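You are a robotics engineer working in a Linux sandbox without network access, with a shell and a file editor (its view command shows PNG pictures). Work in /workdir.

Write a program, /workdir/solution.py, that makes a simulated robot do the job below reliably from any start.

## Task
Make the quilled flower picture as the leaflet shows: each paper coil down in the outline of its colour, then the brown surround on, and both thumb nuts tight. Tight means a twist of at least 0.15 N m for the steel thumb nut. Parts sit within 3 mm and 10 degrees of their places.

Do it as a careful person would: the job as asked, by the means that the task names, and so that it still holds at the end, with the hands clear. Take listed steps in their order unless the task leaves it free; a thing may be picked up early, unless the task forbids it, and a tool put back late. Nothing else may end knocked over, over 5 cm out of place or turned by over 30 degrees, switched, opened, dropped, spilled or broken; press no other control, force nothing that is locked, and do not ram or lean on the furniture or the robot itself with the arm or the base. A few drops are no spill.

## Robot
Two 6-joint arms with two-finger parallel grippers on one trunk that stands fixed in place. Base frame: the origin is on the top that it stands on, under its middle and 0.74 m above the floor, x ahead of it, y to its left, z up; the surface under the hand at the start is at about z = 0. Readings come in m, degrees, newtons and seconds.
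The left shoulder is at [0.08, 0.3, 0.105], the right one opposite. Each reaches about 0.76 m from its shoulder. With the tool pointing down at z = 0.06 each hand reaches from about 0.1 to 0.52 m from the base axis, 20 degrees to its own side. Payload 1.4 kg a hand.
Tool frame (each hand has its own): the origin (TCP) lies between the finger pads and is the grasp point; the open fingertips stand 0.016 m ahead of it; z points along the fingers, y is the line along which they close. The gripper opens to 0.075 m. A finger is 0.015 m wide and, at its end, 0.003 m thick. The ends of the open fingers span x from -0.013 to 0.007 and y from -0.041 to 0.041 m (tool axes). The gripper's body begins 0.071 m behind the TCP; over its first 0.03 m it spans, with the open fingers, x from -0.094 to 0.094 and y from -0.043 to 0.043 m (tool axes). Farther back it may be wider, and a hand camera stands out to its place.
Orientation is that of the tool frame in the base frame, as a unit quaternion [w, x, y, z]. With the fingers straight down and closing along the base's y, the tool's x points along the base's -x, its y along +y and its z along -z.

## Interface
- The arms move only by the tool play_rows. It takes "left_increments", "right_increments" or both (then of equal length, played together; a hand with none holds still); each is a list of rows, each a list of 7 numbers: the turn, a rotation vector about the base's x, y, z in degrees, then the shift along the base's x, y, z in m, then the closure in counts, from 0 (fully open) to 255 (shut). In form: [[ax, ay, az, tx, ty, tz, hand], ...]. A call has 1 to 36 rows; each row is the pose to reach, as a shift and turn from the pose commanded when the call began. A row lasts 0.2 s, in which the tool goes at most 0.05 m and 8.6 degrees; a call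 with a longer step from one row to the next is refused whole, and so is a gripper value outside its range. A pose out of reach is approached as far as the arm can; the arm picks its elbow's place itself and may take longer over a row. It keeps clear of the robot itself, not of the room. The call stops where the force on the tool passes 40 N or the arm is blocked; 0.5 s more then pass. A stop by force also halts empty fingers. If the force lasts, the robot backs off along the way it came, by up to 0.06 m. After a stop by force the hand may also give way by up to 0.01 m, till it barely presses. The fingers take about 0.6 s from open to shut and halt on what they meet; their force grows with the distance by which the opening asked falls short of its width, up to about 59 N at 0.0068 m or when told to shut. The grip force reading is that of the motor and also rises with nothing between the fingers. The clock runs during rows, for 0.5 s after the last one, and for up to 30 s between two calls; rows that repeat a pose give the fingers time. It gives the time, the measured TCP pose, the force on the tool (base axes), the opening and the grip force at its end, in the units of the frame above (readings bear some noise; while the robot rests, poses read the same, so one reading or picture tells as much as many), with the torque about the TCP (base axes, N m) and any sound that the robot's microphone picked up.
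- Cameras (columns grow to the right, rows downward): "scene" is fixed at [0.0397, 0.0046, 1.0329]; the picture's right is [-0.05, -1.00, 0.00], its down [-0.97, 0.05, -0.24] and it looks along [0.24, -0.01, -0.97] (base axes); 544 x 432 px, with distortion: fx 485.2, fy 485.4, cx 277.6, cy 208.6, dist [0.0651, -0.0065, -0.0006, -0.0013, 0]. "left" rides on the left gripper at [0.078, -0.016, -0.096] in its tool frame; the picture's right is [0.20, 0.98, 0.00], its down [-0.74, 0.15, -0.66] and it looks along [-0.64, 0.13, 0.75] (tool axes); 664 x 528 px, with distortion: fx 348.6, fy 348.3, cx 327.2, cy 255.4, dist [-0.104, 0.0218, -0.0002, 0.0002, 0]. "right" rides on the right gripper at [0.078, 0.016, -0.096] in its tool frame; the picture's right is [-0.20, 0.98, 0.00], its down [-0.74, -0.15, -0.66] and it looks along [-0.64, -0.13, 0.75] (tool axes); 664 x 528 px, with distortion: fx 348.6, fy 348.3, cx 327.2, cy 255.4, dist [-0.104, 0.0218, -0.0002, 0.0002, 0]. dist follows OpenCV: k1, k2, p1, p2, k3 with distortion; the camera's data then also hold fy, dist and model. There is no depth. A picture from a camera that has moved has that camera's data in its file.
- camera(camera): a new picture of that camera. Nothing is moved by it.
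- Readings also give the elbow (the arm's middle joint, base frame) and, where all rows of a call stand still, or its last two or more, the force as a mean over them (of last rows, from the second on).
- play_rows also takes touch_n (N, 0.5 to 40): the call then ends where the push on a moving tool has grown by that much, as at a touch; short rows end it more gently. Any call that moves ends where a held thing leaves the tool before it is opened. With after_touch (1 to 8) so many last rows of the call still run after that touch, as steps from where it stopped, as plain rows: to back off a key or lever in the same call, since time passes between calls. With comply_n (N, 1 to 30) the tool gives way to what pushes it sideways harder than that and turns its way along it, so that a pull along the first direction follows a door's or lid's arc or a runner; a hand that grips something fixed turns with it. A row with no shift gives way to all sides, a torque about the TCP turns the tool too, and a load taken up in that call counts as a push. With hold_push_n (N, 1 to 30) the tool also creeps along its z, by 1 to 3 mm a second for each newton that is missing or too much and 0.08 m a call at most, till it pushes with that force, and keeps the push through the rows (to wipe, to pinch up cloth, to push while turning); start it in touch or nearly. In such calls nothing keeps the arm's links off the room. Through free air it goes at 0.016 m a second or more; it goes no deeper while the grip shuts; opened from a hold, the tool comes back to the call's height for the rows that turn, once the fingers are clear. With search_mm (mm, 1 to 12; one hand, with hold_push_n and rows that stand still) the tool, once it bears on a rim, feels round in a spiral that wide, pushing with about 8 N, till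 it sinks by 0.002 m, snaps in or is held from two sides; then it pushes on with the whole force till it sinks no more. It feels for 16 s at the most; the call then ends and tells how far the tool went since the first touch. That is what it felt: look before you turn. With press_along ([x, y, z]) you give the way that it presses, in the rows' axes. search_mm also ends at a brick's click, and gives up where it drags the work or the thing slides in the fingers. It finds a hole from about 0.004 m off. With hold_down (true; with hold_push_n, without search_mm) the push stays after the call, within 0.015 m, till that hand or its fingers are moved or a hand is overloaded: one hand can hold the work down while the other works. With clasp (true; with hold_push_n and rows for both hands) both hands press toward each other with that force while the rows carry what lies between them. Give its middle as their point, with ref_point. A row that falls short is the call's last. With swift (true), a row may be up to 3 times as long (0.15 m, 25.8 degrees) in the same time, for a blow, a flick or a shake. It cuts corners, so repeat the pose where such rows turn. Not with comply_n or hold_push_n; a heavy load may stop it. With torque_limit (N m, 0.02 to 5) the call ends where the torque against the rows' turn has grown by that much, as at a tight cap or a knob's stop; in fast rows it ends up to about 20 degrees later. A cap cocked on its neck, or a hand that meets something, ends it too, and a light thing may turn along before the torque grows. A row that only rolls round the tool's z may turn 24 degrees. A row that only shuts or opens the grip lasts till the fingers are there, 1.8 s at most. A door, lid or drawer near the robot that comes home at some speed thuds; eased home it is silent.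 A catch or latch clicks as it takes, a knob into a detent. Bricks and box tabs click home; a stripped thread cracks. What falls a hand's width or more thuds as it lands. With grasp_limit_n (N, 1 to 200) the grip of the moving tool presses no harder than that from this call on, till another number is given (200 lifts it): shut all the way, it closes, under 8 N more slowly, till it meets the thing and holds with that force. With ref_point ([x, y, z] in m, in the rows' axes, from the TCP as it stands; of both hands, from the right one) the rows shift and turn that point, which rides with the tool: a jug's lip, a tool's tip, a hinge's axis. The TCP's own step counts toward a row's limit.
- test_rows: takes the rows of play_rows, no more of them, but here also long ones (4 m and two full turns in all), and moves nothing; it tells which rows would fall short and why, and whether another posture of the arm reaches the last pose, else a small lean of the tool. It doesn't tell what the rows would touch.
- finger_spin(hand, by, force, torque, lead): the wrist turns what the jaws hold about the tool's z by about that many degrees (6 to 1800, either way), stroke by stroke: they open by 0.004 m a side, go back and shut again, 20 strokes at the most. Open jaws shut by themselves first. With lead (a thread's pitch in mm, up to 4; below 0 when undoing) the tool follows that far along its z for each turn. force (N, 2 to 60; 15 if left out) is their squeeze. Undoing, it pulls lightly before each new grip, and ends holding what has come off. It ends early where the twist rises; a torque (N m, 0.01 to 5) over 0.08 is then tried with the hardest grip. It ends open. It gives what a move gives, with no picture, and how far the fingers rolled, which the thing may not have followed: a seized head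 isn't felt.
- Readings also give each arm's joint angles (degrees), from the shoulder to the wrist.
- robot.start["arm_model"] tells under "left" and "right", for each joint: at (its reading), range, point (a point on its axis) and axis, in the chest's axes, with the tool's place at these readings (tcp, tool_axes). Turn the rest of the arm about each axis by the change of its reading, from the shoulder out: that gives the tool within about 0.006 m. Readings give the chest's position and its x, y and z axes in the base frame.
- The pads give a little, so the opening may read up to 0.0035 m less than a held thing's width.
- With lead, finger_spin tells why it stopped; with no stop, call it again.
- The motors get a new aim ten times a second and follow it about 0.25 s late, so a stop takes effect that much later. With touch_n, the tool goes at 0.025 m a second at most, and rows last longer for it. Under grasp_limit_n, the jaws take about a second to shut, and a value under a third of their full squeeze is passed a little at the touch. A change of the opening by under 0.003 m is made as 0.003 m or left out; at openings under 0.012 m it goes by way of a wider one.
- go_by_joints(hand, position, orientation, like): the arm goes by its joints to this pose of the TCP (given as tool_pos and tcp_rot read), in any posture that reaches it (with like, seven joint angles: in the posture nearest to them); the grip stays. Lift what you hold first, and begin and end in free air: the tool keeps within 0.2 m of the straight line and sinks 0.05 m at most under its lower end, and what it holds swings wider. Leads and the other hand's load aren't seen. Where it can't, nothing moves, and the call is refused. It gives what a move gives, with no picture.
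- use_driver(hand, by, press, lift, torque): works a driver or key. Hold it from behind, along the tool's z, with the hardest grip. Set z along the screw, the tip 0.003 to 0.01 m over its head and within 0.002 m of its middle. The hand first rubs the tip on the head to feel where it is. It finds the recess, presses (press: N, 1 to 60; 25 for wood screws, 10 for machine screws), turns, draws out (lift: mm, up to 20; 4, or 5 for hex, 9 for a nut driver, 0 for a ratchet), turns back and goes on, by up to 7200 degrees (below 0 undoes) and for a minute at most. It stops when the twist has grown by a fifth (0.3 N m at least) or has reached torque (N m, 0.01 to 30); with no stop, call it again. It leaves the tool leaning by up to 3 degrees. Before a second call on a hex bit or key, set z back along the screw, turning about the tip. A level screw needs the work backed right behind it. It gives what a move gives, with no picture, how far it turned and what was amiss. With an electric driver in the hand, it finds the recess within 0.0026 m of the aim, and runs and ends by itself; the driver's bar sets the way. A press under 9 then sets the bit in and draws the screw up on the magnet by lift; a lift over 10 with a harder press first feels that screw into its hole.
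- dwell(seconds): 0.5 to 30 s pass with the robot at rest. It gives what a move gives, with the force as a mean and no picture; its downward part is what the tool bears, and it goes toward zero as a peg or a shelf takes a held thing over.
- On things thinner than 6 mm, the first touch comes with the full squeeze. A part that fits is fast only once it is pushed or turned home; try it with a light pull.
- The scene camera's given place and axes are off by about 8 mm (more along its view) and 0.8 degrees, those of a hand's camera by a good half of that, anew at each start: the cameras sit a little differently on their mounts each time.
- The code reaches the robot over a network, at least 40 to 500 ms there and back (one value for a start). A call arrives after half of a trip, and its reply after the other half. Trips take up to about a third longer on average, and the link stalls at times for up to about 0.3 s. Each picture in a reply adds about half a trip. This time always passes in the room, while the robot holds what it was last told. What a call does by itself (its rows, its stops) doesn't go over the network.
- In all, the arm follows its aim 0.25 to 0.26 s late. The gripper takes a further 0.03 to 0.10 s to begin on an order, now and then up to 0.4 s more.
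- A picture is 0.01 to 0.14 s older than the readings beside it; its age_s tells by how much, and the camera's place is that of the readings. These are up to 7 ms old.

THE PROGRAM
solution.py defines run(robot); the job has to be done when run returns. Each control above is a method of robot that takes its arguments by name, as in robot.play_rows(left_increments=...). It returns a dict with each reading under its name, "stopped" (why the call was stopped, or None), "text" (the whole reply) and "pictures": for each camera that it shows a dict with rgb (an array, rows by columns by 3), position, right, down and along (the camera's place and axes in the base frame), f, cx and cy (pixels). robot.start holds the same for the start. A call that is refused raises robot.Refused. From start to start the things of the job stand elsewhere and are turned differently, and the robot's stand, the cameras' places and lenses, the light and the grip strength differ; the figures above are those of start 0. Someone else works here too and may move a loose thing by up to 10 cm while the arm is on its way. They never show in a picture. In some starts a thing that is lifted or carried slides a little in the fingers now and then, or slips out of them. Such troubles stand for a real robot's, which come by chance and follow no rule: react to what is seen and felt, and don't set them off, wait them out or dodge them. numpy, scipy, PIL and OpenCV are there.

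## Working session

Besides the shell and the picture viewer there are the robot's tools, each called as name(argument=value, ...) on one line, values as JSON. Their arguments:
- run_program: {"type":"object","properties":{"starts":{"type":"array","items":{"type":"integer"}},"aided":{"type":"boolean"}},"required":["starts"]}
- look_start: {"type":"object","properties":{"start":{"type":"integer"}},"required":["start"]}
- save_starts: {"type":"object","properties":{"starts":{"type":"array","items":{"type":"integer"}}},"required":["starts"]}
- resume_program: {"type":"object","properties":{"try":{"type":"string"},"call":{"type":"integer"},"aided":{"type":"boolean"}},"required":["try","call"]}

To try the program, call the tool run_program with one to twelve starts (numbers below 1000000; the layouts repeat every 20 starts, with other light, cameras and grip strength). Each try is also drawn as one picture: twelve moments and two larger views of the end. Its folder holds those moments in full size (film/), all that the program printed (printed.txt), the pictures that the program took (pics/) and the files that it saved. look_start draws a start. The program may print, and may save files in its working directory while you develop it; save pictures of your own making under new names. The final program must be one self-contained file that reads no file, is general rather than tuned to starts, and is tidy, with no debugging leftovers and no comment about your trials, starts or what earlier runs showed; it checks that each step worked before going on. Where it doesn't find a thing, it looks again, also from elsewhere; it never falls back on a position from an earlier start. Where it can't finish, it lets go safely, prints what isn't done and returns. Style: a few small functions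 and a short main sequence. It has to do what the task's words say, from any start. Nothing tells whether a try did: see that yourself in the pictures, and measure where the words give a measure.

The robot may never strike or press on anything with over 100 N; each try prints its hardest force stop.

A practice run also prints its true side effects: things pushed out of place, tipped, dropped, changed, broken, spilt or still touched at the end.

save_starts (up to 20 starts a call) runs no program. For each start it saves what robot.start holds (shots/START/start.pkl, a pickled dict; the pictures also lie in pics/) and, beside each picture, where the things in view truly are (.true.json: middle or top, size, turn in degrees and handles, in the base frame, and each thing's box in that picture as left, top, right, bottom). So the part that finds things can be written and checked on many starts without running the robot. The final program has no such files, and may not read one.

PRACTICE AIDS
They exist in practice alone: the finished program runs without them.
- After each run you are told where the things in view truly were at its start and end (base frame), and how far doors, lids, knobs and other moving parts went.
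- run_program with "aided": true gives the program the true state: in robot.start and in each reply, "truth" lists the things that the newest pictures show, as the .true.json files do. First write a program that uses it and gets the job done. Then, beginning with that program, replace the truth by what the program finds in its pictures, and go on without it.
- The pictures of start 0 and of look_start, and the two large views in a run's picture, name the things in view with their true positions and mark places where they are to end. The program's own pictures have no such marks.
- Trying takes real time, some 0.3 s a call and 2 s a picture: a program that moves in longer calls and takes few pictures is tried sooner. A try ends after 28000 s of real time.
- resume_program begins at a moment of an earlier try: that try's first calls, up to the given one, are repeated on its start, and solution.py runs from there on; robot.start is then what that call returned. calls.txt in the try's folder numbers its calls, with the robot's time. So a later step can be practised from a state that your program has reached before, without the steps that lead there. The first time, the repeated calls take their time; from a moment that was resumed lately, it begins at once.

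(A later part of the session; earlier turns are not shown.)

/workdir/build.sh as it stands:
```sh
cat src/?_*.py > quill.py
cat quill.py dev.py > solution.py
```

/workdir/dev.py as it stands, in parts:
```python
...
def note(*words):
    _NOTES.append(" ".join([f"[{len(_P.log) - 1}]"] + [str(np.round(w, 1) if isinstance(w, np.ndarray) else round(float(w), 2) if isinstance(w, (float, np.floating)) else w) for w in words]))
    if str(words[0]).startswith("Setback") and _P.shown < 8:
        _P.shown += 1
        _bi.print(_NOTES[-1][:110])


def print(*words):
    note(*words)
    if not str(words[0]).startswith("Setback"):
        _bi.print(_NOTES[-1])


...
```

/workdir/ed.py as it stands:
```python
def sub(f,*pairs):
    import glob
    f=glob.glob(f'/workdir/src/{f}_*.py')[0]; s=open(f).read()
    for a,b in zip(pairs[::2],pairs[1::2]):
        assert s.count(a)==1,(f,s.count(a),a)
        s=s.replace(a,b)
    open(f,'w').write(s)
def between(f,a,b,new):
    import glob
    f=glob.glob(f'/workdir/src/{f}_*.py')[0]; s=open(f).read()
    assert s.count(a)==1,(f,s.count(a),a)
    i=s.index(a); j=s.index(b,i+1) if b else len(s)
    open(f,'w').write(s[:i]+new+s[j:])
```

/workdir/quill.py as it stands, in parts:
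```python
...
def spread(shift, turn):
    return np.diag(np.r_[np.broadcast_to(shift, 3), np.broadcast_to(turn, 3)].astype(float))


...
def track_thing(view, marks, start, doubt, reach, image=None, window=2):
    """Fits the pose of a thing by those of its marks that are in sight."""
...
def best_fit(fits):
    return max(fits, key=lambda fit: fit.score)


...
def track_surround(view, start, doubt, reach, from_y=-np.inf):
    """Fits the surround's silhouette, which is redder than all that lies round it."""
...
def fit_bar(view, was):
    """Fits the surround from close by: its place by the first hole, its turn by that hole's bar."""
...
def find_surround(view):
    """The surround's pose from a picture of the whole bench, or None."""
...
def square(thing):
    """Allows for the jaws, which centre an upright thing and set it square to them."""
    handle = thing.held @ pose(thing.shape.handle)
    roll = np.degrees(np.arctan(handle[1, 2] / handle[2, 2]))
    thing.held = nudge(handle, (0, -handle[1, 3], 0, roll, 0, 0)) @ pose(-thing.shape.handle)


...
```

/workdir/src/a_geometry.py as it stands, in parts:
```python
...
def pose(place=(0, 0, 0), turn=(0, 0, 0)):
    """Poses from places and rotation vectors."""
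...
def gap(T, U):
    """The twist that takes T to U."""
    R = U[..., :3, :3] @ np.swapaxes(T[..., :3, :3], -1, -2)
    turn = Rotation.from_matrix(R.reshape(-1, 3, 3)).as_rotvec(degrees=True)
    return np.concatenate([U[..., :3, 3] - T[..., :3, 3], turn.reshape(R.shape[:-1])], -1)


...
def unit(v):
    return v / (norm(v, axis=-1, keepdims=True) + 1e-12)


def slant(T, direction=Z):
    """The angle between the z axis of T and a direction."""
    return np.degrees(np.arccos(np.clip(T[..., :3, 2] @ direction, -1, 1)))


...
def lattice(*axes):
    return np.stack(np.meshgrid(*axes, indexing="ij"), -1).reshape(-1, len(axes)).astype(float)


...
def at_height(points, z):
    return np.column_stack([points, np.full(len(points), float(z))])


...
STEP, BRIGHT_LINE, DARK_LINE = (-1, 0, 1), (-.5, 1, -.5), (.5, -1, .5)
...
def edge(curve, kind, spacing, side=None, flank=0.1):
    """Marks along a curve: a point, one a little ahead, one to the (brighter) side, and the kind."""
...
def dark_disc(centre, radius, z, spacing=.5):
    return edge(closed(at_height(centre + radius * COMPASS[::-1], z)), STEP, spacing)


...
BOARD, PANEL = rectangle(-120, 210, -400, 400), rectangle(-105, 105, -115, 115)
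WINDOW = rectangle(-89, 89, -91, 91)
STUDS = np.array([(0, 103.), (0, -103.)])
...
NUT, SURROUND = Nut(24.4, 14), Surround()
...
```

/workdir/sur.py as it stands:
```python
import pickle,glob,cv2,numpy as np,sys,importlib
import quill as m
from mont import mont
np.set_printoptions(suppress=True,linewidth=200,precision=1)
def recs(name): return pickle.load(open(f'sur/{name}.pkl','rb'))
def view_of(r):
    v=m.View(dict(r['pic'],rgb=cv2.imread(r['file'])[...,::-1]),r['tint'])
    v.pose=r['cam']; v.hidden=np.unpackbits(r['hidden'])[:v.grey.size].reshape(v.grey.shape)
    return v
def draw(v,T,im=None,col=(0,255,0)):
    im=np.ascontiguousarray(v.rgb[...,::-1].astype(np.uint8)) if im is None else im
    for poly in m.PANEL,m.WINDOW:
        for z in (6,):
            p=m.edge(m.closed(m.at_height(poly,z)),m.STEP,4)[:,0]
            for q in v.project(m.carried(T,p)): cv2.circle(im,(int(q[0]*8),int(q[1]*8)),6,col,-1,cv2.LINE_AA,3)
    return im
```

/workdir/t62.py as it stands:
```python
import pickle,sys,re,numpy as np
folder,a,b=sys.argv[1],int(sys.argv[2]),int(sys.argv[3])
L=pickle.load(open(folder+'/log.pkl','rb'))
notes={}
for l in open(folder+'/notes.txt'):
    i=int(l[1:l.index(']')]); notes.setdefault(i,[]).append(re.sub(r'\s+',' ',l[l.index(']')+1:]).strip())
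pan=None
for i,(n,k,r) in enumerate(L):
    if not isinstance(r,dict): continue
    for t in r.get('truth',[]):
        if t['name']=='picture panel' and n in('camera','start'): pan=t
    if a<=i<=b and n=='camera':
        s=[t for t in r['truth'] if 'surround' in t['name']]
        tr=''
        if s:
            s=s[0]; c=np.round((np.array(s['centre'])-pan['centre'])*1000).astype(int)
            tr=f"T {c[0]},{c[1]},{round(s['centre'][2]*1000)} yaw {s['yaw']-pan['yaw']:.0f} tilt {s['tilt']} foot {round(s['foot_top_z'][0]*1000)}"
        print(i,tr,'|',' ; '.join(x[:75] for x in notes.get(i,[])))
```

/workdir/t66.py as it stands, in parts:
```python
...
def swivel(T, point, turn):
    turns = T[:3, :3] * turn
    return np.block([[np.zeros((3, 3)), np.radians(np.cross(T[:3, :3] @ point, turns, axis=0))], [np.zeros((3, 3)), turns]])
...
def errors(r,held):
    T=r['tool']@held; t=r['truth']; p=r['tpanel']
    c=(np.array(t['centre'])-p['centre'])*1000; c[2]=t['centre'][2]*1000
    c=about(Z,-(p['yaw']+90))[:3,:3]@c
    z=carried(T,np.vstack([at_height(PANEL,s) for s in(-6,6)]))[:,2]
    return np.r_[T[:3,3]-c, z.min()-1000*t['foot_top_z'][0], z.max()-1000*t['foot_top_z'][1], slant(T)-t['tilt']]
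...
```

```bash
cd /workdir; cat > t70.py <<'E'
from t66 import *
top = SURROUND.handle + 6 * Z
def tilt_fit(view,was,inset=0):
    hole = track_thing(view, dark_disc(STUDS[0], 3.8, 6), was, spread((1.5, .7, 0), 0), 5)
    start = hole.pose if hole.score > .7 else was
    doubt = swivel(start, top, (2, 2, 1))
    starts = start @ pose(top) @ pose(turn=lattice(*[np.arange(-6, 7, 3)] * 2, [0])) @ pose(-top)
    fit = best_fit([track_surround(view, T, doubt, 2) for T in starts])
    fit = track_surround(view, fit.pose, doubt, 1)
    return start,fit
if __name__=='__main__':
  for name in ['019_start10','019_start11','019_start14','019_start15','019_start16','019_start18','019_start19','019_start2','017_start12','015_start5','015_start3']:
    D=[]
    for r in [r for r in recs(name) if r['kind']=='held']:
        s,f=tilt_fit(view_of(r),r['was'])
        D.append(np.r_[gap(np.eye(4),inv(s)@f.pose)[3:],f.score,f.found.mean()])
    D=np.array(D); np.set_printoptions(precision=2); print(name,len(D),D.mean(0),'min',D.min(0),'max',D.max(0))
E
python t70.py
```

```text
019_start10 14 [-0.2  -0.26 -0.21  0.83  0.78] min [-0.57 -0.42 -0.85  0.78  0.59] max [ 0.03 -0.04  0.24  0.87  0.92]
019_start11 18 [-0.11 -0.26  0.05  0.74  0.69] min [-0.44 -1.08 -0.49  0.64  0.48] max [0.56 0.12 0.75 0.85 0.83]
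019_start14 11 [-0.1  -0.13  0.02  0.81  0.89] min [-0.22 -0.35 -0.22  0.75  0.62] max [0.25 0.08 0.3  0.89 0.98]
019_start15 11 [ 0.05 -0.32 -0.08  0.78  0.78] min [-0.26 -0.75 -0.28  0.68  0.7 ] max [0.53 0.11 0.31 0.84 0.85]
019_start16 28 [-0.21 -0.3  -0.12  0.74  0.7 ] min [-0.81 -0.96 -0.63  0.67  0.57] max [0.45 0.03 0.37 0.84 0.88]
019_start18 22 [ 0.25 -0.66 -0.25  0.72  0.7 ] min [-0.29 -1.26 -0.61  0.64  0.53] max [0.87 0.15 0.17 0.84 0.87]
019_start19 38 [-0.26 -0.25  0.01  0.81  0.77] min [-0.64 -0.46 -0.27  0.73  0.6 ] max [0.08 0.05 0.52 0.87 0.9 ]
019_start2 16 [-0.09 -0.36 -0.15  0.78  0.72] min [-0.53 -0.97 -0.49  0.73  0.63] max [ 0.13 -0.07  0.26  0.86  0.86]
017_start12 30 [-0.21 -0.25  0.26  0.74  0.7 ] min [-1.07 -0.74 -0.46  0.6   0.53] max [0.38 0.39 0.94 0.85 0.89]
015_start5 74 [-0.7  -0.48 -0.02  0.77  0.68] min [-4.67 -4.78 -1.35  0.68  0.43] max [1.25 0.32 0.74 0.88 0.93]
015_start3 36 [-0.78 -0.38  0.29  0.84  0.75] min [-2.73 -7.3  -1.32  0.74  0.45] max [0.26 0.1  1.02 0.9  0.94]
```

```bash
cd /workdir; python - <<'E'
from ed import *
between('d','def fit_bar(view, was):','def find_surround(view):','''def fit_bar(view, was):
    """Fits the surround from close by: its place by the first hole, its turn about that hole by its silhouette.

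    Only a clear tilt counts."""
    hole = track_thing(view, dark_disc(STUDS[0], 3.8, 6), was, spread((1.5, .7, 0), 0), 5)
    start, pivot = hole.pose if hole.score > .7 else was, pose(SURROUND.handle + 6 * Z)
    turns = start[:3, :3]
    swivel = np.pad(np.vstack([np.radians(np.cross(turns @ pivot[:3, 3], turns, axis=0)), turns]), ((0, 0), (3, 0)))
    tilts = start @ pivot @ pose(turn=lattice(*[np.arange(-9, 10, 3)] * 2, [0])) @ inv(pivot)
    tilted = best_fit(track_surround(view, T, 2 * swivel, 2) for T in tilts)
    tilted = track_surround(view, tilted.pose, 2 * swivel, 1)
    if tilted.score > .5 and slant(inv(start) @ tilted.pose) > 1.5:
        start = tilted.pose
    fit = track_surround(view, start, swivel * (np.arange(6) == 5) / 2, 3, from_y=0)
    note("  bar", hole.score, fit.found.mean(), tilted.score, gap(was @ pivot, fit.pose @ pivot)[:2], gap(was, fit.pose)[3:].round(2).tolist())
    return fit._replace(score=max(hole.score, fit.found.mean()))


''')
E
sh build.sh; cat > t71.py <<'E'
from t66 import *
m.note=lambda *a: N.append(a)
N=[]
names=[f[4:-4] for f in sorted(glob.glob('sur/*.pkl'))] if len(sys.argv)<2 else sys.argv[1:]
for name in names:
    prev=None; old=[];new=[]; t0=time.time()
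    for r in recs(name):
        if r['kind']!='held': prev=None; continue
        if r['truth'] is None: continue
        v=view_of(r); was=r['was'] if prev is None else prev; f=m.fit_bar(v,was); 
        if f.score>.35: prev=f.pose
        old.append(errors(r,r['res'])); new.append(errors(r,f.pose))
        if len(sys.argv)>1: print(r['i'],old[-1],new[-1],np.round(N[-1][1:4],2).tolist(),*N[-1][4:])
    if old: print(name,len(old),'old',np.sqrt(np.mean(np.square(old),0)),'new',np.sqrt(np.mean(np.square(new),0)),np.mean(new,0),round((time.time()-t0)/len(old),2))
E
python t71.py
```

```text
015_start3 36 old [1.9 0.5 1.3 0.4 2.3 0.6] new [1.2 0.5 1.3 2.4 3.9 1.3] [-1.1  0.5 -0.7 -0.6 -0.7 -0.1] 0.36
015_start5 74 old [1.9 0.4 0.8 0.7 1.3 0.4] new [1.8 0.4 2.2 1.8 5.9 1.5] [-1.6  0.3  0.7 -0.6  1.9  0.5] 0.34
017_start12 30 old [1.5 0.4 0.6 0.7 0.8 0.3] new [0.9 0.4 0.6 0.7 0.8 0.3] [-0.8  0.3 -0.4 -0.4 -0.3  0.2] 0.36
017_start8 57 old [ 6.8  4.   9.3 18.5  2.4  5.2] new [3.3 6.9 5.3 5.  6.2 0.9] [-2.8 -5.1  3.8  3.5  4.1  0.5] 0.38
019_start10 14 old [0.9 0.4 0.3 0.3 0.3 0.3] new [1.2 0.4 0.3 0.2 0.3 0.3] [-1.2  0.3 -0.1 -0.   0.   0. ] 0.37
019_start11 18 old [1.3 0.4 0.4 0.2 0.4 0.3] new [1.1 0.4 0.4 0.2 0.4 0.3] [-1.   0.2 -0.1  0.  -0.2 -0.1] 0.36
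019_start14 11 old [1.3 0.4 0.3 0.4 0.4 0.3] new [1.  0.4 0.3 0.4 0.4 0.3] [-1.   0.2 -0.1 -0.1  0.4  0.1] 0.35
019_start15 11 old [0.8 0.3 0.2 0.5 0.3 0.4] new [0.9 0.3 0.2 0.5 0.3 0.4] [-0.9  0.1 -0.1 -0.3  0.1  0.3] 0.36
019_start16 28 old [1.3 0.5 0.8 0.6 1.4 0.5] new [1.3 0.5 0.8 0.5 1.4 0.5] [-1.3  0.4 -0.3 -0.1 -0.6 -0. ] 0.38
019_start17 114 old [4.  0.5 2.2 4.6 3.8 1.3] new [3.7 0.5 3.1 2.8 5.4 1.5] [-3.1  0.2  1.4  0.4  2.4  0.5] 0.36
019_start18 22 old [1.  0.4 0.2 0.3 0.5 0.4] new [1.3 0.4 1.  2.7 1.1 0.8] [-1.2  0.4 -0.6 -1.7  0.9  0.5] 0.38
019_start19 38 old [1.2 0.5 0.5 0.4 0.6 0.4] new [1.1 0.5 0.5 0.4 0.6 0.4] [-1.   0.3 -0.2 -0.3 -0.3  0.1] 0.37
019_start2 16 old [1.1 0.6 0.4 0.3 0.4 0.3] new [1.2 0.6 0.4 0.3 0.4 0.3] [-1.2  0.4 -0.1 -0.1  0.2  0. ] 0.38
019_start7 124 old [5.9 0.9 7.6 8.3 7.4 1.1] new [2.9 1.1 4.2 2.8 6.8 1.5] [-2.  -0.6  1.9  0.   3.7  0.9] 0.43
019_start9 208 old [2.7 0.6 3.3 3.8 9.2 2.4] new [1.6 0.6 1.4 1.6 2.2 0.6] [-1.3  0.5  0.3 -0.1  0.5  0.1] 0.36
```

```bash
cd /workdir; python t71.py 019_start17 | awk 'NR%3==1' | cut -c1-190; python t71.py 019_start7 | awk 'NR%4==1'| cut -c1-190
```

```text
338 [-0.6  0.8  0.4  0.7 -0.   0.3] [-0.5  0.8  0.4  0.7 -0.   0.3] [0.97, 0.93, 0.72] [1.1 0.2] [-0.0, 0.0, -0.2]
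346 [-1.2  0.5  0.1 -0.1  0.3  0.6] [-1.2  0.5  0.1 -0.1  0.3  0.6] [0.96, 1.0, 0.81] [-0.  0.] [0.0, -0.0, 0.02]
352 [-1.1  0.7 -0.  -0.2  0.1  0.5] [-1.   0.7 -0.  -0.2  0.1  0.5] [0.91, 0.79, 0.85] [0.2 0. ] [-0.0, -0.0, -0.04]
358 [-2.2  0.6  0.1 -0.4  0.7 -0.3] [-1.4  0.6  0.2 -0.4  0.7 -0.3] [0.92, 0.63, 0.82] [-0.  0.] [-0.0, -0.0, -0.02]
364 [-1.8  0.6 -1.4 -0.3 -1.5 -0.7] [-1.6  0.6 -1.4 -0.3 -1.6 -0.7] [0.92, 0.91, 0.83] [ 0.1 -0. ] [0.0, -0.0, 0.15]
370 [-1.9  0.6 -1.2 -0.8 -2.6 -0.3] [-0.8  0.5 -1.2 -0.7 -2.7 -0.3] [0.92, 0.76, 0.84] [ 0.2 -0. ] [0.0, 0.0, 0.03]
376 [-2.5  0.6 -1.4 -0.4 -2.5 -0. ] [-0.5  0.6 -1.4 -0.5 -2.4 -0. ] [0.93, 0.67, 0.79] [-0. -0.] [-0.0, -0.0, -0.16]
382 [-2.1  0.2 -2.1 -0.8 -3.5 -0.7] [-1.7  0.2 -2.1 -0.8 -3.5 -0.7] [0.94, 0.79, 0.82] [-0.1  0. ] [0.0, 0.0, 0.26]
388 [-2.4  0.5 -1.3  0.3 -2.9 -0.9] [-0.7  0.5 -1.3  0.2 -2.8 -0.9] [0.91, 0.83, 0.79] [-0.1  0. ] [-0.0, 0.0, -0.05]
394 [-1.5  0.3 -1.4  0.3 -3.  -0.4] [-0.5  0.3 -1.4  0.2 -3.  -0.4] [0.93, 0.78, 0.87] [0. 0.] [-0.0, -0.0, -0.01]
400 [-0.6 -0.1 -1.2 -0.6 -2.8 -0.3] [-0.8 -0.1 -1.2 -0.6 -2.8 -0.3] [0.92, 0.97, 0.83] [ 0.1 -0. ] [0.0, -0.0, 0.13]
406 [-1.   1.  -1.7 -0.5 -2.9 -0.6] [-0.8  1.  -1.7 -0.5 -2.9 -0.6] [0.9, 0.9, 0.8] [0.1 0.1] [0.0, 0.0, 0.27]
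412 [-1.   1.  -1.8 -0.4 -2.3 -0.4] [-0.9  1.  -1.8 -0.4 -2.3 -0.4] [0.9, 0.87, 0.76] [0.  0.1] [0.0, 0.0, 0.24]
418 [-2.1  0.9 -1.  -0.6 -2.4 -0.7] [-1.   0.9 -1.  -0.6 -2.4 -0.7] [0.69, 0.77, 0.75] [-0. -0.] [-0.0, 0.0, -0.15]
424 [-1.8  0.9 -1.2 -0.4 -2.  -0.5] [-1.4  0.9 -1.2 -0.4 -1.9 -0.5] [0.38, 0.51, 0.79] [ 0. -0.] [0.0, 0.0, 0.16]
430 [-0.8 -0.1 -1.7 -0.7 -2.7 -0.2] [-0.9 -0.1 -1.7 -0.7 -2.7 -0.2] [0.24, 0.7, 0.74] [-0. -0.] [-0.0, 0.0, -0.02]
436 [-1.3  0.8 -1.1 -0.8 -1.4  0.3] [-0.4  0.8 -1.1 -0.8 -1.4  0.3] [0.91, 0.67, 0.78] [0. 0.] [0.0, -0.0, 0.09]
455 [-5.  -0.1  3.3  4.1  2.5 -0.9] [-4.  -0.1 -0.9  0.7 -2.6 -2.5] [0.91, 0.3, 0.66] [ 1.5 -0.1] [-2.33, -2.25, 0.21]
462 [-5.3  0.4  3.8  3.6  3.  -0.4] [-4.7  0.3  6.   2.3  8.8  1. ] [0.96, 0.39, 0.69] [ 0.9 -0.5] [-0.0, 0.0, -0.17]
468 [-4.5  0.2  3.3  3.7  2.9 -0.3] [-3.9  0.2  5.6  3.1  8.   0.9] [0.95, 0.39, 0.71] [-0.1 -0. ] [0.0, -0.0, 0.02]
474 [-4.7 -0.2  3.7  4.4  3.  -0.5] [-4.5 -0.2  3.1  3.9  2.2 -0.8] [0.94, 0.57, 0.72] [-0.1  0. ] [0.0, 0.0, 0.02]
480 [-4.8 -0.5  4.4  6.   2.8  0. ] [-4.7 -0.4  3.7  5.6  1.9 -0.3] [0.91, 0.56, 0.75] [-0. -0.] [0.0, 0.0, 0.02]
486 [-5.1  0.2  3.6  6.6  1.6 -0.4] [-4.8  0.2  4.3  2.5  7.   1.3] [0.94, 0.4, 0.7] [-0. -0.] [0.0, -0.0, 0.06]
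492 [-4.5 -0.1  4.6  6.3  1.9 -0.4] [-4.1 -0.   3.6  3.8  2.4 -0.2] [0.94, 0.56, 0.69] [-0.1 -0.1] [-0.0, -0.0, -0.02]
498 [-4.7  0.   4.2  5.   3.4  0.2] [-2.9  0.3 -4.5 -9.   0.   2.3] [0.93, 0.31, 0.64] [-0.1 -0.1] [-4.28, -6.13, 0.03]
504 [-5.3 -0.2  4.3  6.9  1.6 -0.8] [-4.7 -0.3  4.5  2.3  6.8  0.9] [0.96, 0.41, 0.72] [-0.9  0.3] [0.02, -0.0, 0.46]
510 [-4.  -0.4  4.5  6.8  1.3 -0.6] [-4.2 -0.4  4.8  2.2  6.4  0.6] [0.87, 0.32, 0.75] [ 0. -0.] [-0.0, 0.0, -0.08]
516 [-6.2 -0.2 -0.4  7.2 -7.  -2.7] [-5.3 -0.2  3.3  2.6  5.   0.1] [0.84, 0.29, 0.76] [ 0.2 -0. ] [0.01, -0.01, 0.35]
522 [-6.1 -0.6 -0.1  7.  -6.1 -2.9] [-5.  -0.5  3.6  2.4  5.8  0.1] [0.84, 0.69, 0.76] [-0.   0.1] [0.01, -0.01, 0.25]
528 [-7.  -0.2 -0.4  6.4 -6.2 -2.2] [-5.7 -0.1  3.3  1.8  5.7  0.5] [0.85, 0.39, 0.74] [-0.  0.] [0.0, -0.0, 0.02]
534 [-6.9 -0.1  0.4  7.2 -6.4 -2.4] [-6.  -0.1  4.1  2.7  5.5  0.4] [0.84, 0.29, 0.8] [ 0. -0.] [-0.0, 0.0, -0.04]
540 [-6.6 -0.1  0.5  6.3 -6.3 -2.3] [-5.6 -0.   4.2  1.8  5.6  0.4] [0.85, 0.33, 0.79] [-0.  0.] [-0.0, 0.0, -0.01]
546 [-5.4 -0.1 -0.3  7.  -6.5 -2.1] [-4.1  0.   3.4  2.4  5.3  0.6] [0.81, 0.38, 0.8] [-0. -0.] [-0.0, 0.0, -0.05]
552 [-6.1 -0.5  0.1  6.8 -6.6 -2.7] [-5.  -0.5  3.8  2.3  5.3  0.2] [0.82, 0.65, 0.78] [-0.1  0.1] [0.02, -0.02, 0.54]
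558 [-5.3  0.4 -0.1  6.6 -5.7 -2.2] [-5.6  0.5  3.6  2.1  6.2  0.5] [0.83, 0.17, 0.8] [0. 0.] [0.0, -0.0, 0.01]
564 [-3.3  0.3  0.2  7.  -5.5 -2.1] [-5.8  0.4  1.7 -4.2  8.7  3.9] [0.77, 0.7, 0.76] [-0.1 -0. ] [0.01, 0.0, -0.09]
570 [-5.1  0.1  1.   5.  -2.9 -1.2] [-4.7  0.2  3.4  2.   4.9  0.8] [0.19, 0.57, 0.72] [0.1 0.1] [0.34, 10.21, -1.05]
576 [-4.   0.4  1.1  5.5 -2.4 -1.3] [-7.1  0.4  2.1 -9.1 14.3  6.7] [0.81, 0.72, 0.75] [ 0.4 -0.4] [-2.8, -4.42, 0.61]
019_start17 114 old [4.  0.5 2.2 4.6 3.8 1.3] new [3.7 0.5 3.1 2.8 5.4 1.5] [-3.1  0.2  1.4  0.4  2.4  0.5] 0.35
356 [-3.3 -1.2  7.1  6.9  7.4  1.1] [-3.4 -1.2  3.2  5.6  0.9 -0.9] [0.99, 0.45, 0.7] [ 4.1 -0.6] [2.14, -0.86, 0.67]
366 [-10.8  -1.   13.   12.7  13.3   0.5] [-4.4 -1.3  5.1  2.3  7.9  1.8] [0.95, 0.26, 0.53] [-0.1 -0. ] [0.0, 0.04, -0.57]
374 [-9.1 -1.  13.3 12.  13.7  0.9] [-3.7 -1.3  6.9  0.7 12.1  2.6] [0.93, 0.15, 0.52] [-0.1 -0. ] [-0.78, 2.97, -0.05]
382 [-9.1 -1.  13.3 13.4 13.2  0.1] [-3.7 -1.4  6.8  2.2 11.5  1.9] [0.97, 0.16, 0.52] [-0.  0.] [-0.0, 0.0, -0.03]
390 [-8.8 -1.4 12.8 10.6 15.1  0.1] [-4.5 -1.9  4.6  1.3  8.   0.6] [0.65, 0.19, 0.48] [0. 0.] [0.0, -0.0, 0.0]
398 [-9.8 -0.8 13.1 14.3 11.9 -0.8] [-4.2 -1.3  4.9  1.5  8.4  0.9] [0.93, 0.19, 0.46] [-0. -0.] [0.0, -0.0, 0.0]
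406 [-8.7 -1.3 12.7 10.4 15.1 -0.1] [-4.3 -1.8  4.5  1.1  8.   0.2] [0.64, 0.22, 0.49] [0. 0.] [0.0, -0.0, 0.02]
414 [-7.8 -1.6  9.  12.7  4.3 -2.3] [-3.9 -2.1  7.1  3.3 10.   1.9] [0.67, 0.12, 0.51] [0. 0.] [-0.0, 0.0, -0.0]
422 [-7.8 -1.5  8.  12.8  4.2 -2.7] [-3.9 -2.   6.1  3.4  9.8  1.9] [0.68, 0.12, 0.49] [0. 0.] [-0.01, 0.0, -0.06]
430 [-8.2 -1.1  7.7 14.4  2.  -3.3] [-3.9 -1.7  5.9  0.9 11.8  2. ] [0.67, 0.08, 0.4] [0. 0.] [0.02, -0.0, 0.22]
438 [-8.  -0.8  9.  12.1  4.9 -1.4] [-4.  -1.3  7.1  2.7 10.5  2.7] [0.64, 0.12, 0.45] [0. 0.] [0.0, -0.0, 0.01]
446 [-8.1 -0.9  9.  12.8  5.3 -1.3] [-3.8 -1.3  7.1  3.3 10.9  2.9] [0.66, 0.12, 0.47] [0. 0.] [0.0, -0.0, 0.04]
454 [-8.8 -0.6 10.6 10.3 10.9 -0.6] [-4.5 -1.1  8.7  0.8 16.7  3.5] [0.62, 0.14, 0.48] [0. 0.] [-0.02, 0.0, -0.18]
478 [ 0.1 -0.2 -0.2  0.4  0.3  0.2] [-0.4 -0.1 -0.2  0.4  0.3  0.2] [0.96, 0.66, 0.81] [0.7 0.1] [0.0, 0.0, 0.13]
488 [-0.7 -0.7 -0.1 -0.2 -0.1 -0.2] [-1.4 -0.7 -0.1 -0.2 -0.1 -0.2] [0.96, 0.5, 0.83] [0. 0.] [0.0, -0.0, 0.01]
496 [-1.5  0.2 -0.1  0.7  0.2 -0.5] [-1.3  0.2 -0.1  0.7  0.2 -0.5] [0.97, 0.85, 0.63] [0.1 0. ] [-0.0, -0.0, -0.16]
504 [-0.2 -0.7  0.1 -0.4  0.7  0.3] [-1.7 -0.7  0.1 -0.4  0.7  0.3] [0.91, 0.6, 0.64] [-0.  0.] [-0.0, 0.0, -0.04]
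512 [-0.3 -0.7 -0.6  0.  -1.2  0.2] [-1.7 -0.7 -0.6  0.  -1.2  0.2] [0.92, 0.56, 0.65] [ 0. -0.] [0.0, 0.0, 0.02]
520 [-0.3 -0.8 -0.6  0.6 -1.9 -0.7] [-1.7 -0.8 -0.6  0.6 -1.9 -0.7] [0.93, 0.58, 0.64] [-0.  0.] [-0.0, -0.0, -0.01]
528 [-2.8 -0.7 -1.2 -0.1 -1.2 -0.6] [-1.3 -0.7 -1.2 -0.1 -1.2 -0.6] [0.96, 0.82, 0.65] [-0. -0.] [0.0, 0.0, 0.01]
536 [-2.8 -0.1 -1.1  0.1 -1.4  0.3] [-1.  -0.1 -1.1  0.1 -1.4  0.3] [0.95, 0.56, 0.65] [-0.  0.] [0.0, -0.0, 0.02]
544 [-3.2 -0.3 -1.  -0.5 -2.6 -0.3] [-1.5 -0.3 -1.1 -0.6 -2.6 -0.3] [0.54, 0.68, 0.68] [0. 0.] [-0.0, 0.0, -0.0]
552 [-2.5 -0.6 -1.8 -0.5 -2.1 -0.7] [-0.7 -0.6 -1.8 -0.5 -2.1 -0.7] [0.4, 0.66, 0.63] [0. 0.] [-0.0, -0.0, -0.04]
581 [ 2.5  0.9 -5.4 -3.9 -7.9 -0.3] [ 1.5  1.  -2.2 -5.  -0.4  1.5] [0.94, 0.44, 0.66] [-0.  0.] [-0.0, -0.01, -0.45]
589 [ 2.5  0.8 -5.3 -5.  -5.6 -0.4] [ 1.8  0.9 -2.1 -4.4  0.2  1.1] [0.96, 0.52, 0.65] [0.  0.1] [0.0, 0.01, 0.18]
597 [ 3.1  0.6 -6.2 -8.1 -4.3  0.7] [ 2.5  0.8 -3.  -5.4 -0.6  1.2] [0.96, 0.56, 0.68] [-0.  0.] [0.0, 0.0, 0.05]
605 [ 2.8  0.4 -6.7 -4.9 -8.4 -0.5] [ 2.1  0.6 -3.5 -5.1 -2.   0.7] [0.95, 0.55, 0.66] [0. 0.] [-0.0, -0.0, -0.06]
613 [ 2.3  0.1 -6.4 -3.8 -9.  -0.9] [ 1.7  0.4 -3.2 -4.5 -1.9  0.7] [0.95, 0.46, 0.67] [0. 0.] [0.0, 0.01, 0.47]
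640 [-1.4  0.8 -1.  -0.1 -0.9 -0.3] [-1.5  0.8 -1.  -0.1 -0.9 -0.3] [0.98, 0.94, 0.83] [ 0. -0.] [-0.0, -0.0, 0.03]
648 [-1.1  0.4 -0.7 -0.3 -1.1  0.1] [-1.1  0.5 -0.7 -0.3 -1.1  0.1] [0.93, 0.58, 0.81] [-0.  -0.1] [-0.0, 0.0, 0.08]
656 [-1.3  0.6 -1.  -0.5 -0.5  0.2] [-1.4  0.6 -1.  -0.5 -0.5  0.2] [0.93, 0.91, 0.73] [-0.  -0.1] [-0.0, 0.0, 0.08]
019_start7 124 old [5.9 0.9 7.6 8.3 7.4 1.1] new [2.9 1.1 4.2 2.8 6.8 1.5] [-2.  -0.6  1.9  0.   3.7  0.9] 0.42
```

```bash
cd /workdir; cat > t72.py <<'E'
from t66 import *
def ts(view, start, doubt, reach, inset, from_y=-np.inf):
    eye, marks = (inv(start) @ view.pose)[:2, 3], []
    for polygon in PANEL-inset[0]*np.sign(PANEL), (WINDOW+inset[0]*np.sign(WINDOW))[::-1]:
        for a, b in zip(polygon, np.roll(polygon, -1, 0)):
            wall_shows = np.linalg.det([b - a, eye - a]) < 0
            marks += [edge(at_height([a, b], inset[1]-6 if wall_shows else 6-inset[1]), STEP, 3, flank=.5)] * int(min(a[1], b[1]) > from_y)
    return track_thing(view, np.vstack(marks), start, doubt, reach, view.redness, 3)
pivot=pose(SURROUND.handle + 6 * Z)
def full(view,was,inset,depth):
    hole = track_thing(view, dark_disc(STUDS[0], 3.8, 6), was, spread((1.5, .7, 0), 0), 5)
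    start = hole.pose if hole.score > .7 else was
    doubt = swivel(start, pivot[:3,3], (2, 2, 1))
    doubt[:3, 0] = depth * unit((start@pivot - view.pose)[:3, 3])
    tilts = start @ pivot @ pose(turn=lattice(*[np.arange(-6, 7, 3)] * 2, [0])) @ inv(pivot)
    fit = best_fit(ts(view, T, doubt, 2, inset) for T in tilts)
    return start,ts(view, fit.pose, doubt, 1, inset)
if __name__=='__main__':
  good=['019_start10','019_start11','019_start14','019_start15','019_start16','019_start18','019_start19','019_start2','017_start12']
  G=[(r,view_of(r)) for n in good for r in [r for r in recs(n) if r['kind']=='held'][:18:2]]
  B=[(r,view_of(r)) for n in ('019_start7','019_start17','019_start9') for r in [r for r in recs(n) if r['kind']=='held' and r['truth']][::7] if np.abs(errors(r,r['res'])[2:5]).max()>4]
  np.set_printoptions(precision=2)
  for inset,depth in (((0,0),1),((0,0),.3),((.1,.2),1),((.15,.4),1),((.15,.4),.3),((.2,.7),1)):
    D=[]
    for r,v in G:
        s,f=full(v,r['was'],inset,depth); d=gap(np.eye(4),inv(s@pivot)@f.pose@pivot); D.append(np.r_[d[2:],f.score])
    D=np.array(D); print(inset,depth,'good',D.mean(0),D.std(0),np.abs(D).max(0))
    E=np.array([np.r_[errors(r,f.pose),f.score] for r,v in B for f in [full(v,r['was'],inset,depth)[1]]])
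    print('      bad',len(E),np.sqrt((E**2).mean(0)),np.abs(E).max(0),E[:,-1].min())
E
python t72.py
```

```text
(0, 0) 1 good [-1.14 -0.22 -0.5  -0.05  0.78] [1.1  0.29 0.38 0.29 0.06] [3.64 1.19 1.28 0.8  0.89]
      bad 34 [1.72 0.72 1.57 1.97 2.7  0.93 0.77] [ 7.19  1.48  4.24  5.99 11.62  4.44  0.85] 0.6679813509356521
(0, 0) 0.3 good [-0.89 -0.19 -0.45 -0.02  0.78] [0.82 0.26 0.34 0.3  0.06] [2.5  0.86 1.01 0.81 0.89]
      bad 34 [3.12 0.82 2.88 3.6  4.73 1.54 0.72] [ 6.93  1.58  8.2   9.45 14.88  6.26  0.85] 0.3204628954944136
(0.1, 0.2) 1 good [-0.   -0.06 -0.32 -0.01  0.79] [0.98 0.19 0.32 0.28 0.06] [4.11 0.68 0.97 0.8  0.9 ]
      bad 34 [2.45 0.67 2.3  1.96 2.88 0.5  0.77] [6.53 1.41 7.61 6.87 8.34 1.03 0.87] 0.45720838986451257
(0.15, 0.4) 1 good [ 0.71  0.03 -0.21  0.01  0.79] [1.01 0.21 0.3  0.27 0.06] [4.77 0.66 0.89 0.8  0.9 ]
      bad 34 [2.82 0.64 2.55 2.24 3.08 0.51 0.77] [7.06 1.32 8.19 7.1  9.28 1.09 0.87] 0.4636872520860572
(0.15, 0.4) 0.3 good [ 0.58  0.02 -0.23  0.02  0.79] [0.74 0.19 0.25 0.28 0.06] [1.85 0.65 0.74 0.8  0.9 ]
      bad 34 [3.14 0.75 3.06 3.55 3.37 0.66 0.73] [ 7.13  1.43  8.89  7.76 10.02  1.42  0.88] 0.3343116642978763
(0.2, 0.7) 1 good [ 1.64  0.2  -0.13  0.02  0.77] [1.02 0.3  0.37 0.29 0.06] [5.62 0.83 0.97 0.79 0.89]
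      bad 34 [3.67 0.57 3.15 3.08 3.7  0.61 0.75] [ 8.54  1.22  8.89  7.39 10.4   1.64  0.87] 0.465224596653435
```

```bash
cd /workdir; python t62.py runs/019_start17 346 448 | sed -e 's/bar [0-9. ]*\[[^]]*\] \[[^]]*\] ;//' | cut -c1-130
```

```text
346 T 1,1,63 yaw 0 tilt 1 foot 54 |  off 64.5 [ 0.2 1.6 -0.8] [ 0.2 1.6 -0.8] [1.3, 0.0, 1.2]
348 T 0,1,63 yaw 0 tilt 1 foot 54 |  off 64.5 [-0. 1.4 -0.4] [-0. 1.4 -0.4] [-1.4, 1.6, -1.8]
350 T 0,0,64 yaw 0 tilt 1 foot 55 |  off 64.5 [0.3 0.1 0.2] [0.3 0.1 0.2] [-2.1, 2.6, -1.5]
352 T -1,-1,55 yaw 0 tilt 2 foot 44 |  off 56.5 [-1.2 -0.1 -0.6] [-1.2 -0.1 -0.6] [2.6, -1.1, -0.5]
354 T 0,1,55 yaw 0 tilt 2 foot 44 |  off 56.25 [-2.7 1. -2.1] [-2.7 1. -2.1] [-0.8, -0.1, -1.6]
356 T 1,0,55 yaw 0 tilt 2 foot 44 |  off 56.25 [-1. 0.8 -1.7] [-1. 0.8 -1.7] [1.4, -1.8, -1.8]
358 T 1,0,55 yaw 0 tilt 3 foot 44 |  off 56.25 [-1. 0.7 -1.6] [-1. 0.7 -1.6] [-0.5, 0.4, -1.0]
360 T 2,0,57 yaw 1 tilt 3 foot 44 |  off 56.25 [0.2 0. 1. ] [0.2 0. 1. ] [-3.4, 0.9, -2.1]
362 T 2,-1,55 yaw 1 tilt 2 foot 45 |  off 49.0 [ 3.3 -0.5 7. ] [ 3.3 -0.5 7. ] [-3.1, 5.4, 0.4]
364 T 0,-1,56 yaw 0 tilt 3 foot 44 |  off 56.25 [-1.3 -0.2 -2.8] [-1.3 -0.2 -2.8] [2.8, -1.3, -0.7]
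366 T 0,-1,57 yaw 0 tilt 3 foot 44 |  off 56.25 [-0.5 -0.2 -1.1] [-0.5 -0.2 -1.1] [-3.2, 0.4, -2.1]
368 T 2,-1,55 yaw 0 tilt 2 foot 44 |  off 49.0 [ 0.3 -0.5 6.8] [ 0.3 -0.5 6.8] [-1.5, 3.6, 0.6]
370 T 0,-1,56 yaw 0 tilt 3 foot 44 |  off 56.25 [-3.3 -0.2 -1.9] [-3.3 -0.2 -1.9] [6.2, -2.4, -1.3]
372 T 2,-1,58 yaw 1 tilt 3 foot 45 |  off 56.25 [-1. -0.1 0.6] [-1. -0.1 0.6] [2.8, -1.9, -0.5]
374 T 2,-1,58 yaw 1 tilt 3 foot 45 |  off 56.25 [-1. -0. 0.5] [-1. -0. 0.5] [2.6, -0.6, -0.5]
376 T 2,-1,58 yaw 1 tilt 3 foot 45 |  off 56.25 [-1.1 -0.1 0.4] [-1.1 -0.1 0.4] [2.5, -1.7, -0.4]
378 T 4,-1,55 yaw 2 tilt 2 foot 45 |  off 49.0 [ 3.1 -0.5 6.4] [ 3.1 -0.5 6.4] [-1.7, 3.4, 0.4]
380 T 0,-1,56 yaw 0 tilt 3 foot 43 |  off 56.25 [-0.5 -0.2 -2.5] [-0.5 -0.2 -2.5] [2.1, -1.6, -0.9]
382 T 2,0,55 yaw 0 tilt 2 foot 45 |  off 49.0 [ 1.9 -0.5 6.1] [ 1.9 -0.5 6.1] [-2.9, 3.7, -0.2]
384 T 2,0,57 yaw 1 tilt 3 foot 44 |  off 56.25 [-2.3 -0.1 -1.3] [-2.3 -0.1 -1.3] [-1.0, 1.3, -1.2]
386 T 2,0,57 yaw 1 tilt 3 foot 44 |  off 56.25 [-2.6 -0.1 -1. ] [-2.6 -0.1 -1. ] [0.7, -0.9, -2.6]
388 T 3,0,58 yaw 2 tilt 4 foot 44 |  off 56.25 [-0.1 0. 0.8] [-0.1 0. 0.8] [2.3, -1.0, -1.2]
390 T 4,0,55 yaw 2 tilt 2 foot 44 |  off 49.0 [ 2. -0.4 6.2] [ 2. -0.4 6.2] [-1.8, 3.4, -0.7]
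392 T 0,0,57 yaw 0 tilt 3 foot 44 |  off 56.25 [ 1.3 -0.1 -1.3] [ 1.3 -0.1 -1.3] [2.5, -1.7, -0.2]
394 T 0,0,57 yaw 0 tilt 3 foot 44 |  off 56.25 [ 1.4 -0.1 -1.3] [ 1.4 -0.1 -1.3] [3.1, -1.1, -0.9]
396 T -1,0,57 yaw 0 tilt 3 foot 44 |  off 56.25 [-0. -0.1 -0.7] [-0. -0.1 -0.7] [1.7, -1.0, -0.8]
398 T 0,0,54 yaw -1 tilt 2 foot 45 |  off 49.0 [ 3.2 -0.5 5.3] [ 3.2 -0.5 5.3] [-0.7, 1.8, -0.3]
400 T 0,0,52 yaw 0 tilt 1 foot 44 |  off 48.5 [ 0.3 -0.5 1.1] [-0.3 -0.5 3.6] [1.8, 0.5, -0.5]
402 T 0,-1,51 yaw 0 tilt 1 foot 43 |  off 48.5 [ 0.2 -0.5 0.2] [-0.5 -0.5 0.7] [-2.4, 3.0, -2.6]
404 T 0,-1,48 yaw 0 tilt 1 foot 39 |  off 37.0 [ 0.2 -0.5 8.6] [-2.7 -0.5 10.2] [-0.2, 0.9, 13.9]
406 T 0,-1,50 yaw 0 tilt 1 foot 42 |  off 48.5 [-0.2 -0.4 -0.9] [-0.5 -0.4 0.5] [-2.3, 2.2, -1.7]
408 T 1,-1,50 yaw 0 tilt 1 foot 42 |  off 48.5 [ 0. -0.5 -0.2] [-0.1 -0.5 1. ] [-2.0, 2.1, -2.4]
410 T 1,-1,48 yaw 0 tilt 1 foot 40 |  off 37.0 [ 0. -0.5 8.5] [-2.2 -0.5 10.6] [4.6, -0.8, 16.7]
412 T 0,-1,50 yaw 0 tilt 1 foot 41 |  off 48.5 [-1.7 -0.4 -0.8] [-1.4 -0.4 0.1] [-0.2, 1.1, 0.4]
414 T 0,-1,50 yaw 0 tilt 1 foot 41 |  off 48.5 [-1.6 -0.5 -0. ] [-1.1 -0.5 0.4] [-3.1, 1.8, -1.4]
416 T 1,-1,49 yaw 0 tilt 1 foot 41 |  off 48.5 [-0.9 -0.4 -0.8] [-0.9 -0.4 -0.3] [2.3, -1.8, -0.7]
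418 T 1,-1,47 yaw 0 tilt 1 foot 40 |  off 37.0 [-0.9 -0.5 8.6] [-2.5 -0.5 9.5] [3.0, -0.5, 15.2]
420 T 0,-1,48 yaw 0 tilt 0 foot 41 |  off 48.5 [ 0.7 -0.4 -1.8] [ 0.4 -0.4 -1.9] [2.6, -1.0, -1.2]
422 T 0,-1,49 yaw 0 tilt 0 foot 42 |  off 48.5 [ 0.6 -0.4 -1. ] [-0. -0.4 -1.1] [0.5, 0.6, -2.0]
424 T 0,-1,47 yaw 0 tilt 1 foot 39 |  off 37.0 [ 0.7 -0.4 8.5] [-0.5 -0.4 9.1] [3.4, -1.0, 15.6]
426 T 0,-1,50 yaw 0 tilt 1 foot 42 |  off 48.5 [-0.7 -1.4 -0.3] [-1.4 -1.4 -0.1] [0.6, 0.3, -0.8]
428 T 0,0,50 yaw 0 tilt 0 foot 43 |  off 48.5 [-0.5 -0.6 0.3] [ 0.6 -0.6 0.1] [2.3, -0.7, -0.7]
430 T 0,0,44 yaw 0 tilt 1 foot 35 |  off 37.0 [-1.1 -1.4 3.8] [ 0.8 -1.4 6.8] [-0.6, 1.5, 4.1]
432 T 0,-1,48 yaw 0 tilt 0 foot 41 |  off 48.5 [-0.2 0.6 -1.7] [-0.5 0.6 -1.8] [-0.6, 1.0, -2.2]
434 T 1,-1,50 yaw 0 tilt 0 foot 43 |  off 48.5 [-0.1 0.5 0.8] [-1.5 0.6 -0.4] [-6.1, 3.7, -3.2]
436 T 0,-1,49 yaw 0 tilt 0 foot 42 |  off 48.5 [-0.1 0.6 -0.2] [-1.1 0.6 -1.1] [2.5, -1.2, -0.2]
438 T 0,0,49 yaw 1 tilt 0 foot 43 |  off 48.5 [-1.2 0.8 -0. ] [ 0.2 0.8 -0.9] [2.6, -1.2, -0.6]
440 T 0,-1,47 yaw 0 tilt 1 foot 39 |  off 37.0 [-0.8 0.4 8.5] [-2.3 0.5 8.7] [3.8, -1.7, 16.6]
444 T 0,-1,46 yaw 0 tilt 0 foot 40 | surround 0.59 0.61 [ 0.3 0.3 42.1 0.4 -1.9 0.3]
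445 T 0,-1,46 yaw 0 tilt 0 foot 40 | 
447 T 0,-1,46 yaw 0 tilt 0 foot 40 | surround 0.69 0.66 [-2.2 -0.1 48.7 0.4 0.1 0.4] ; left [ -0. 103. 12.7 0. 0. 0. ]
```

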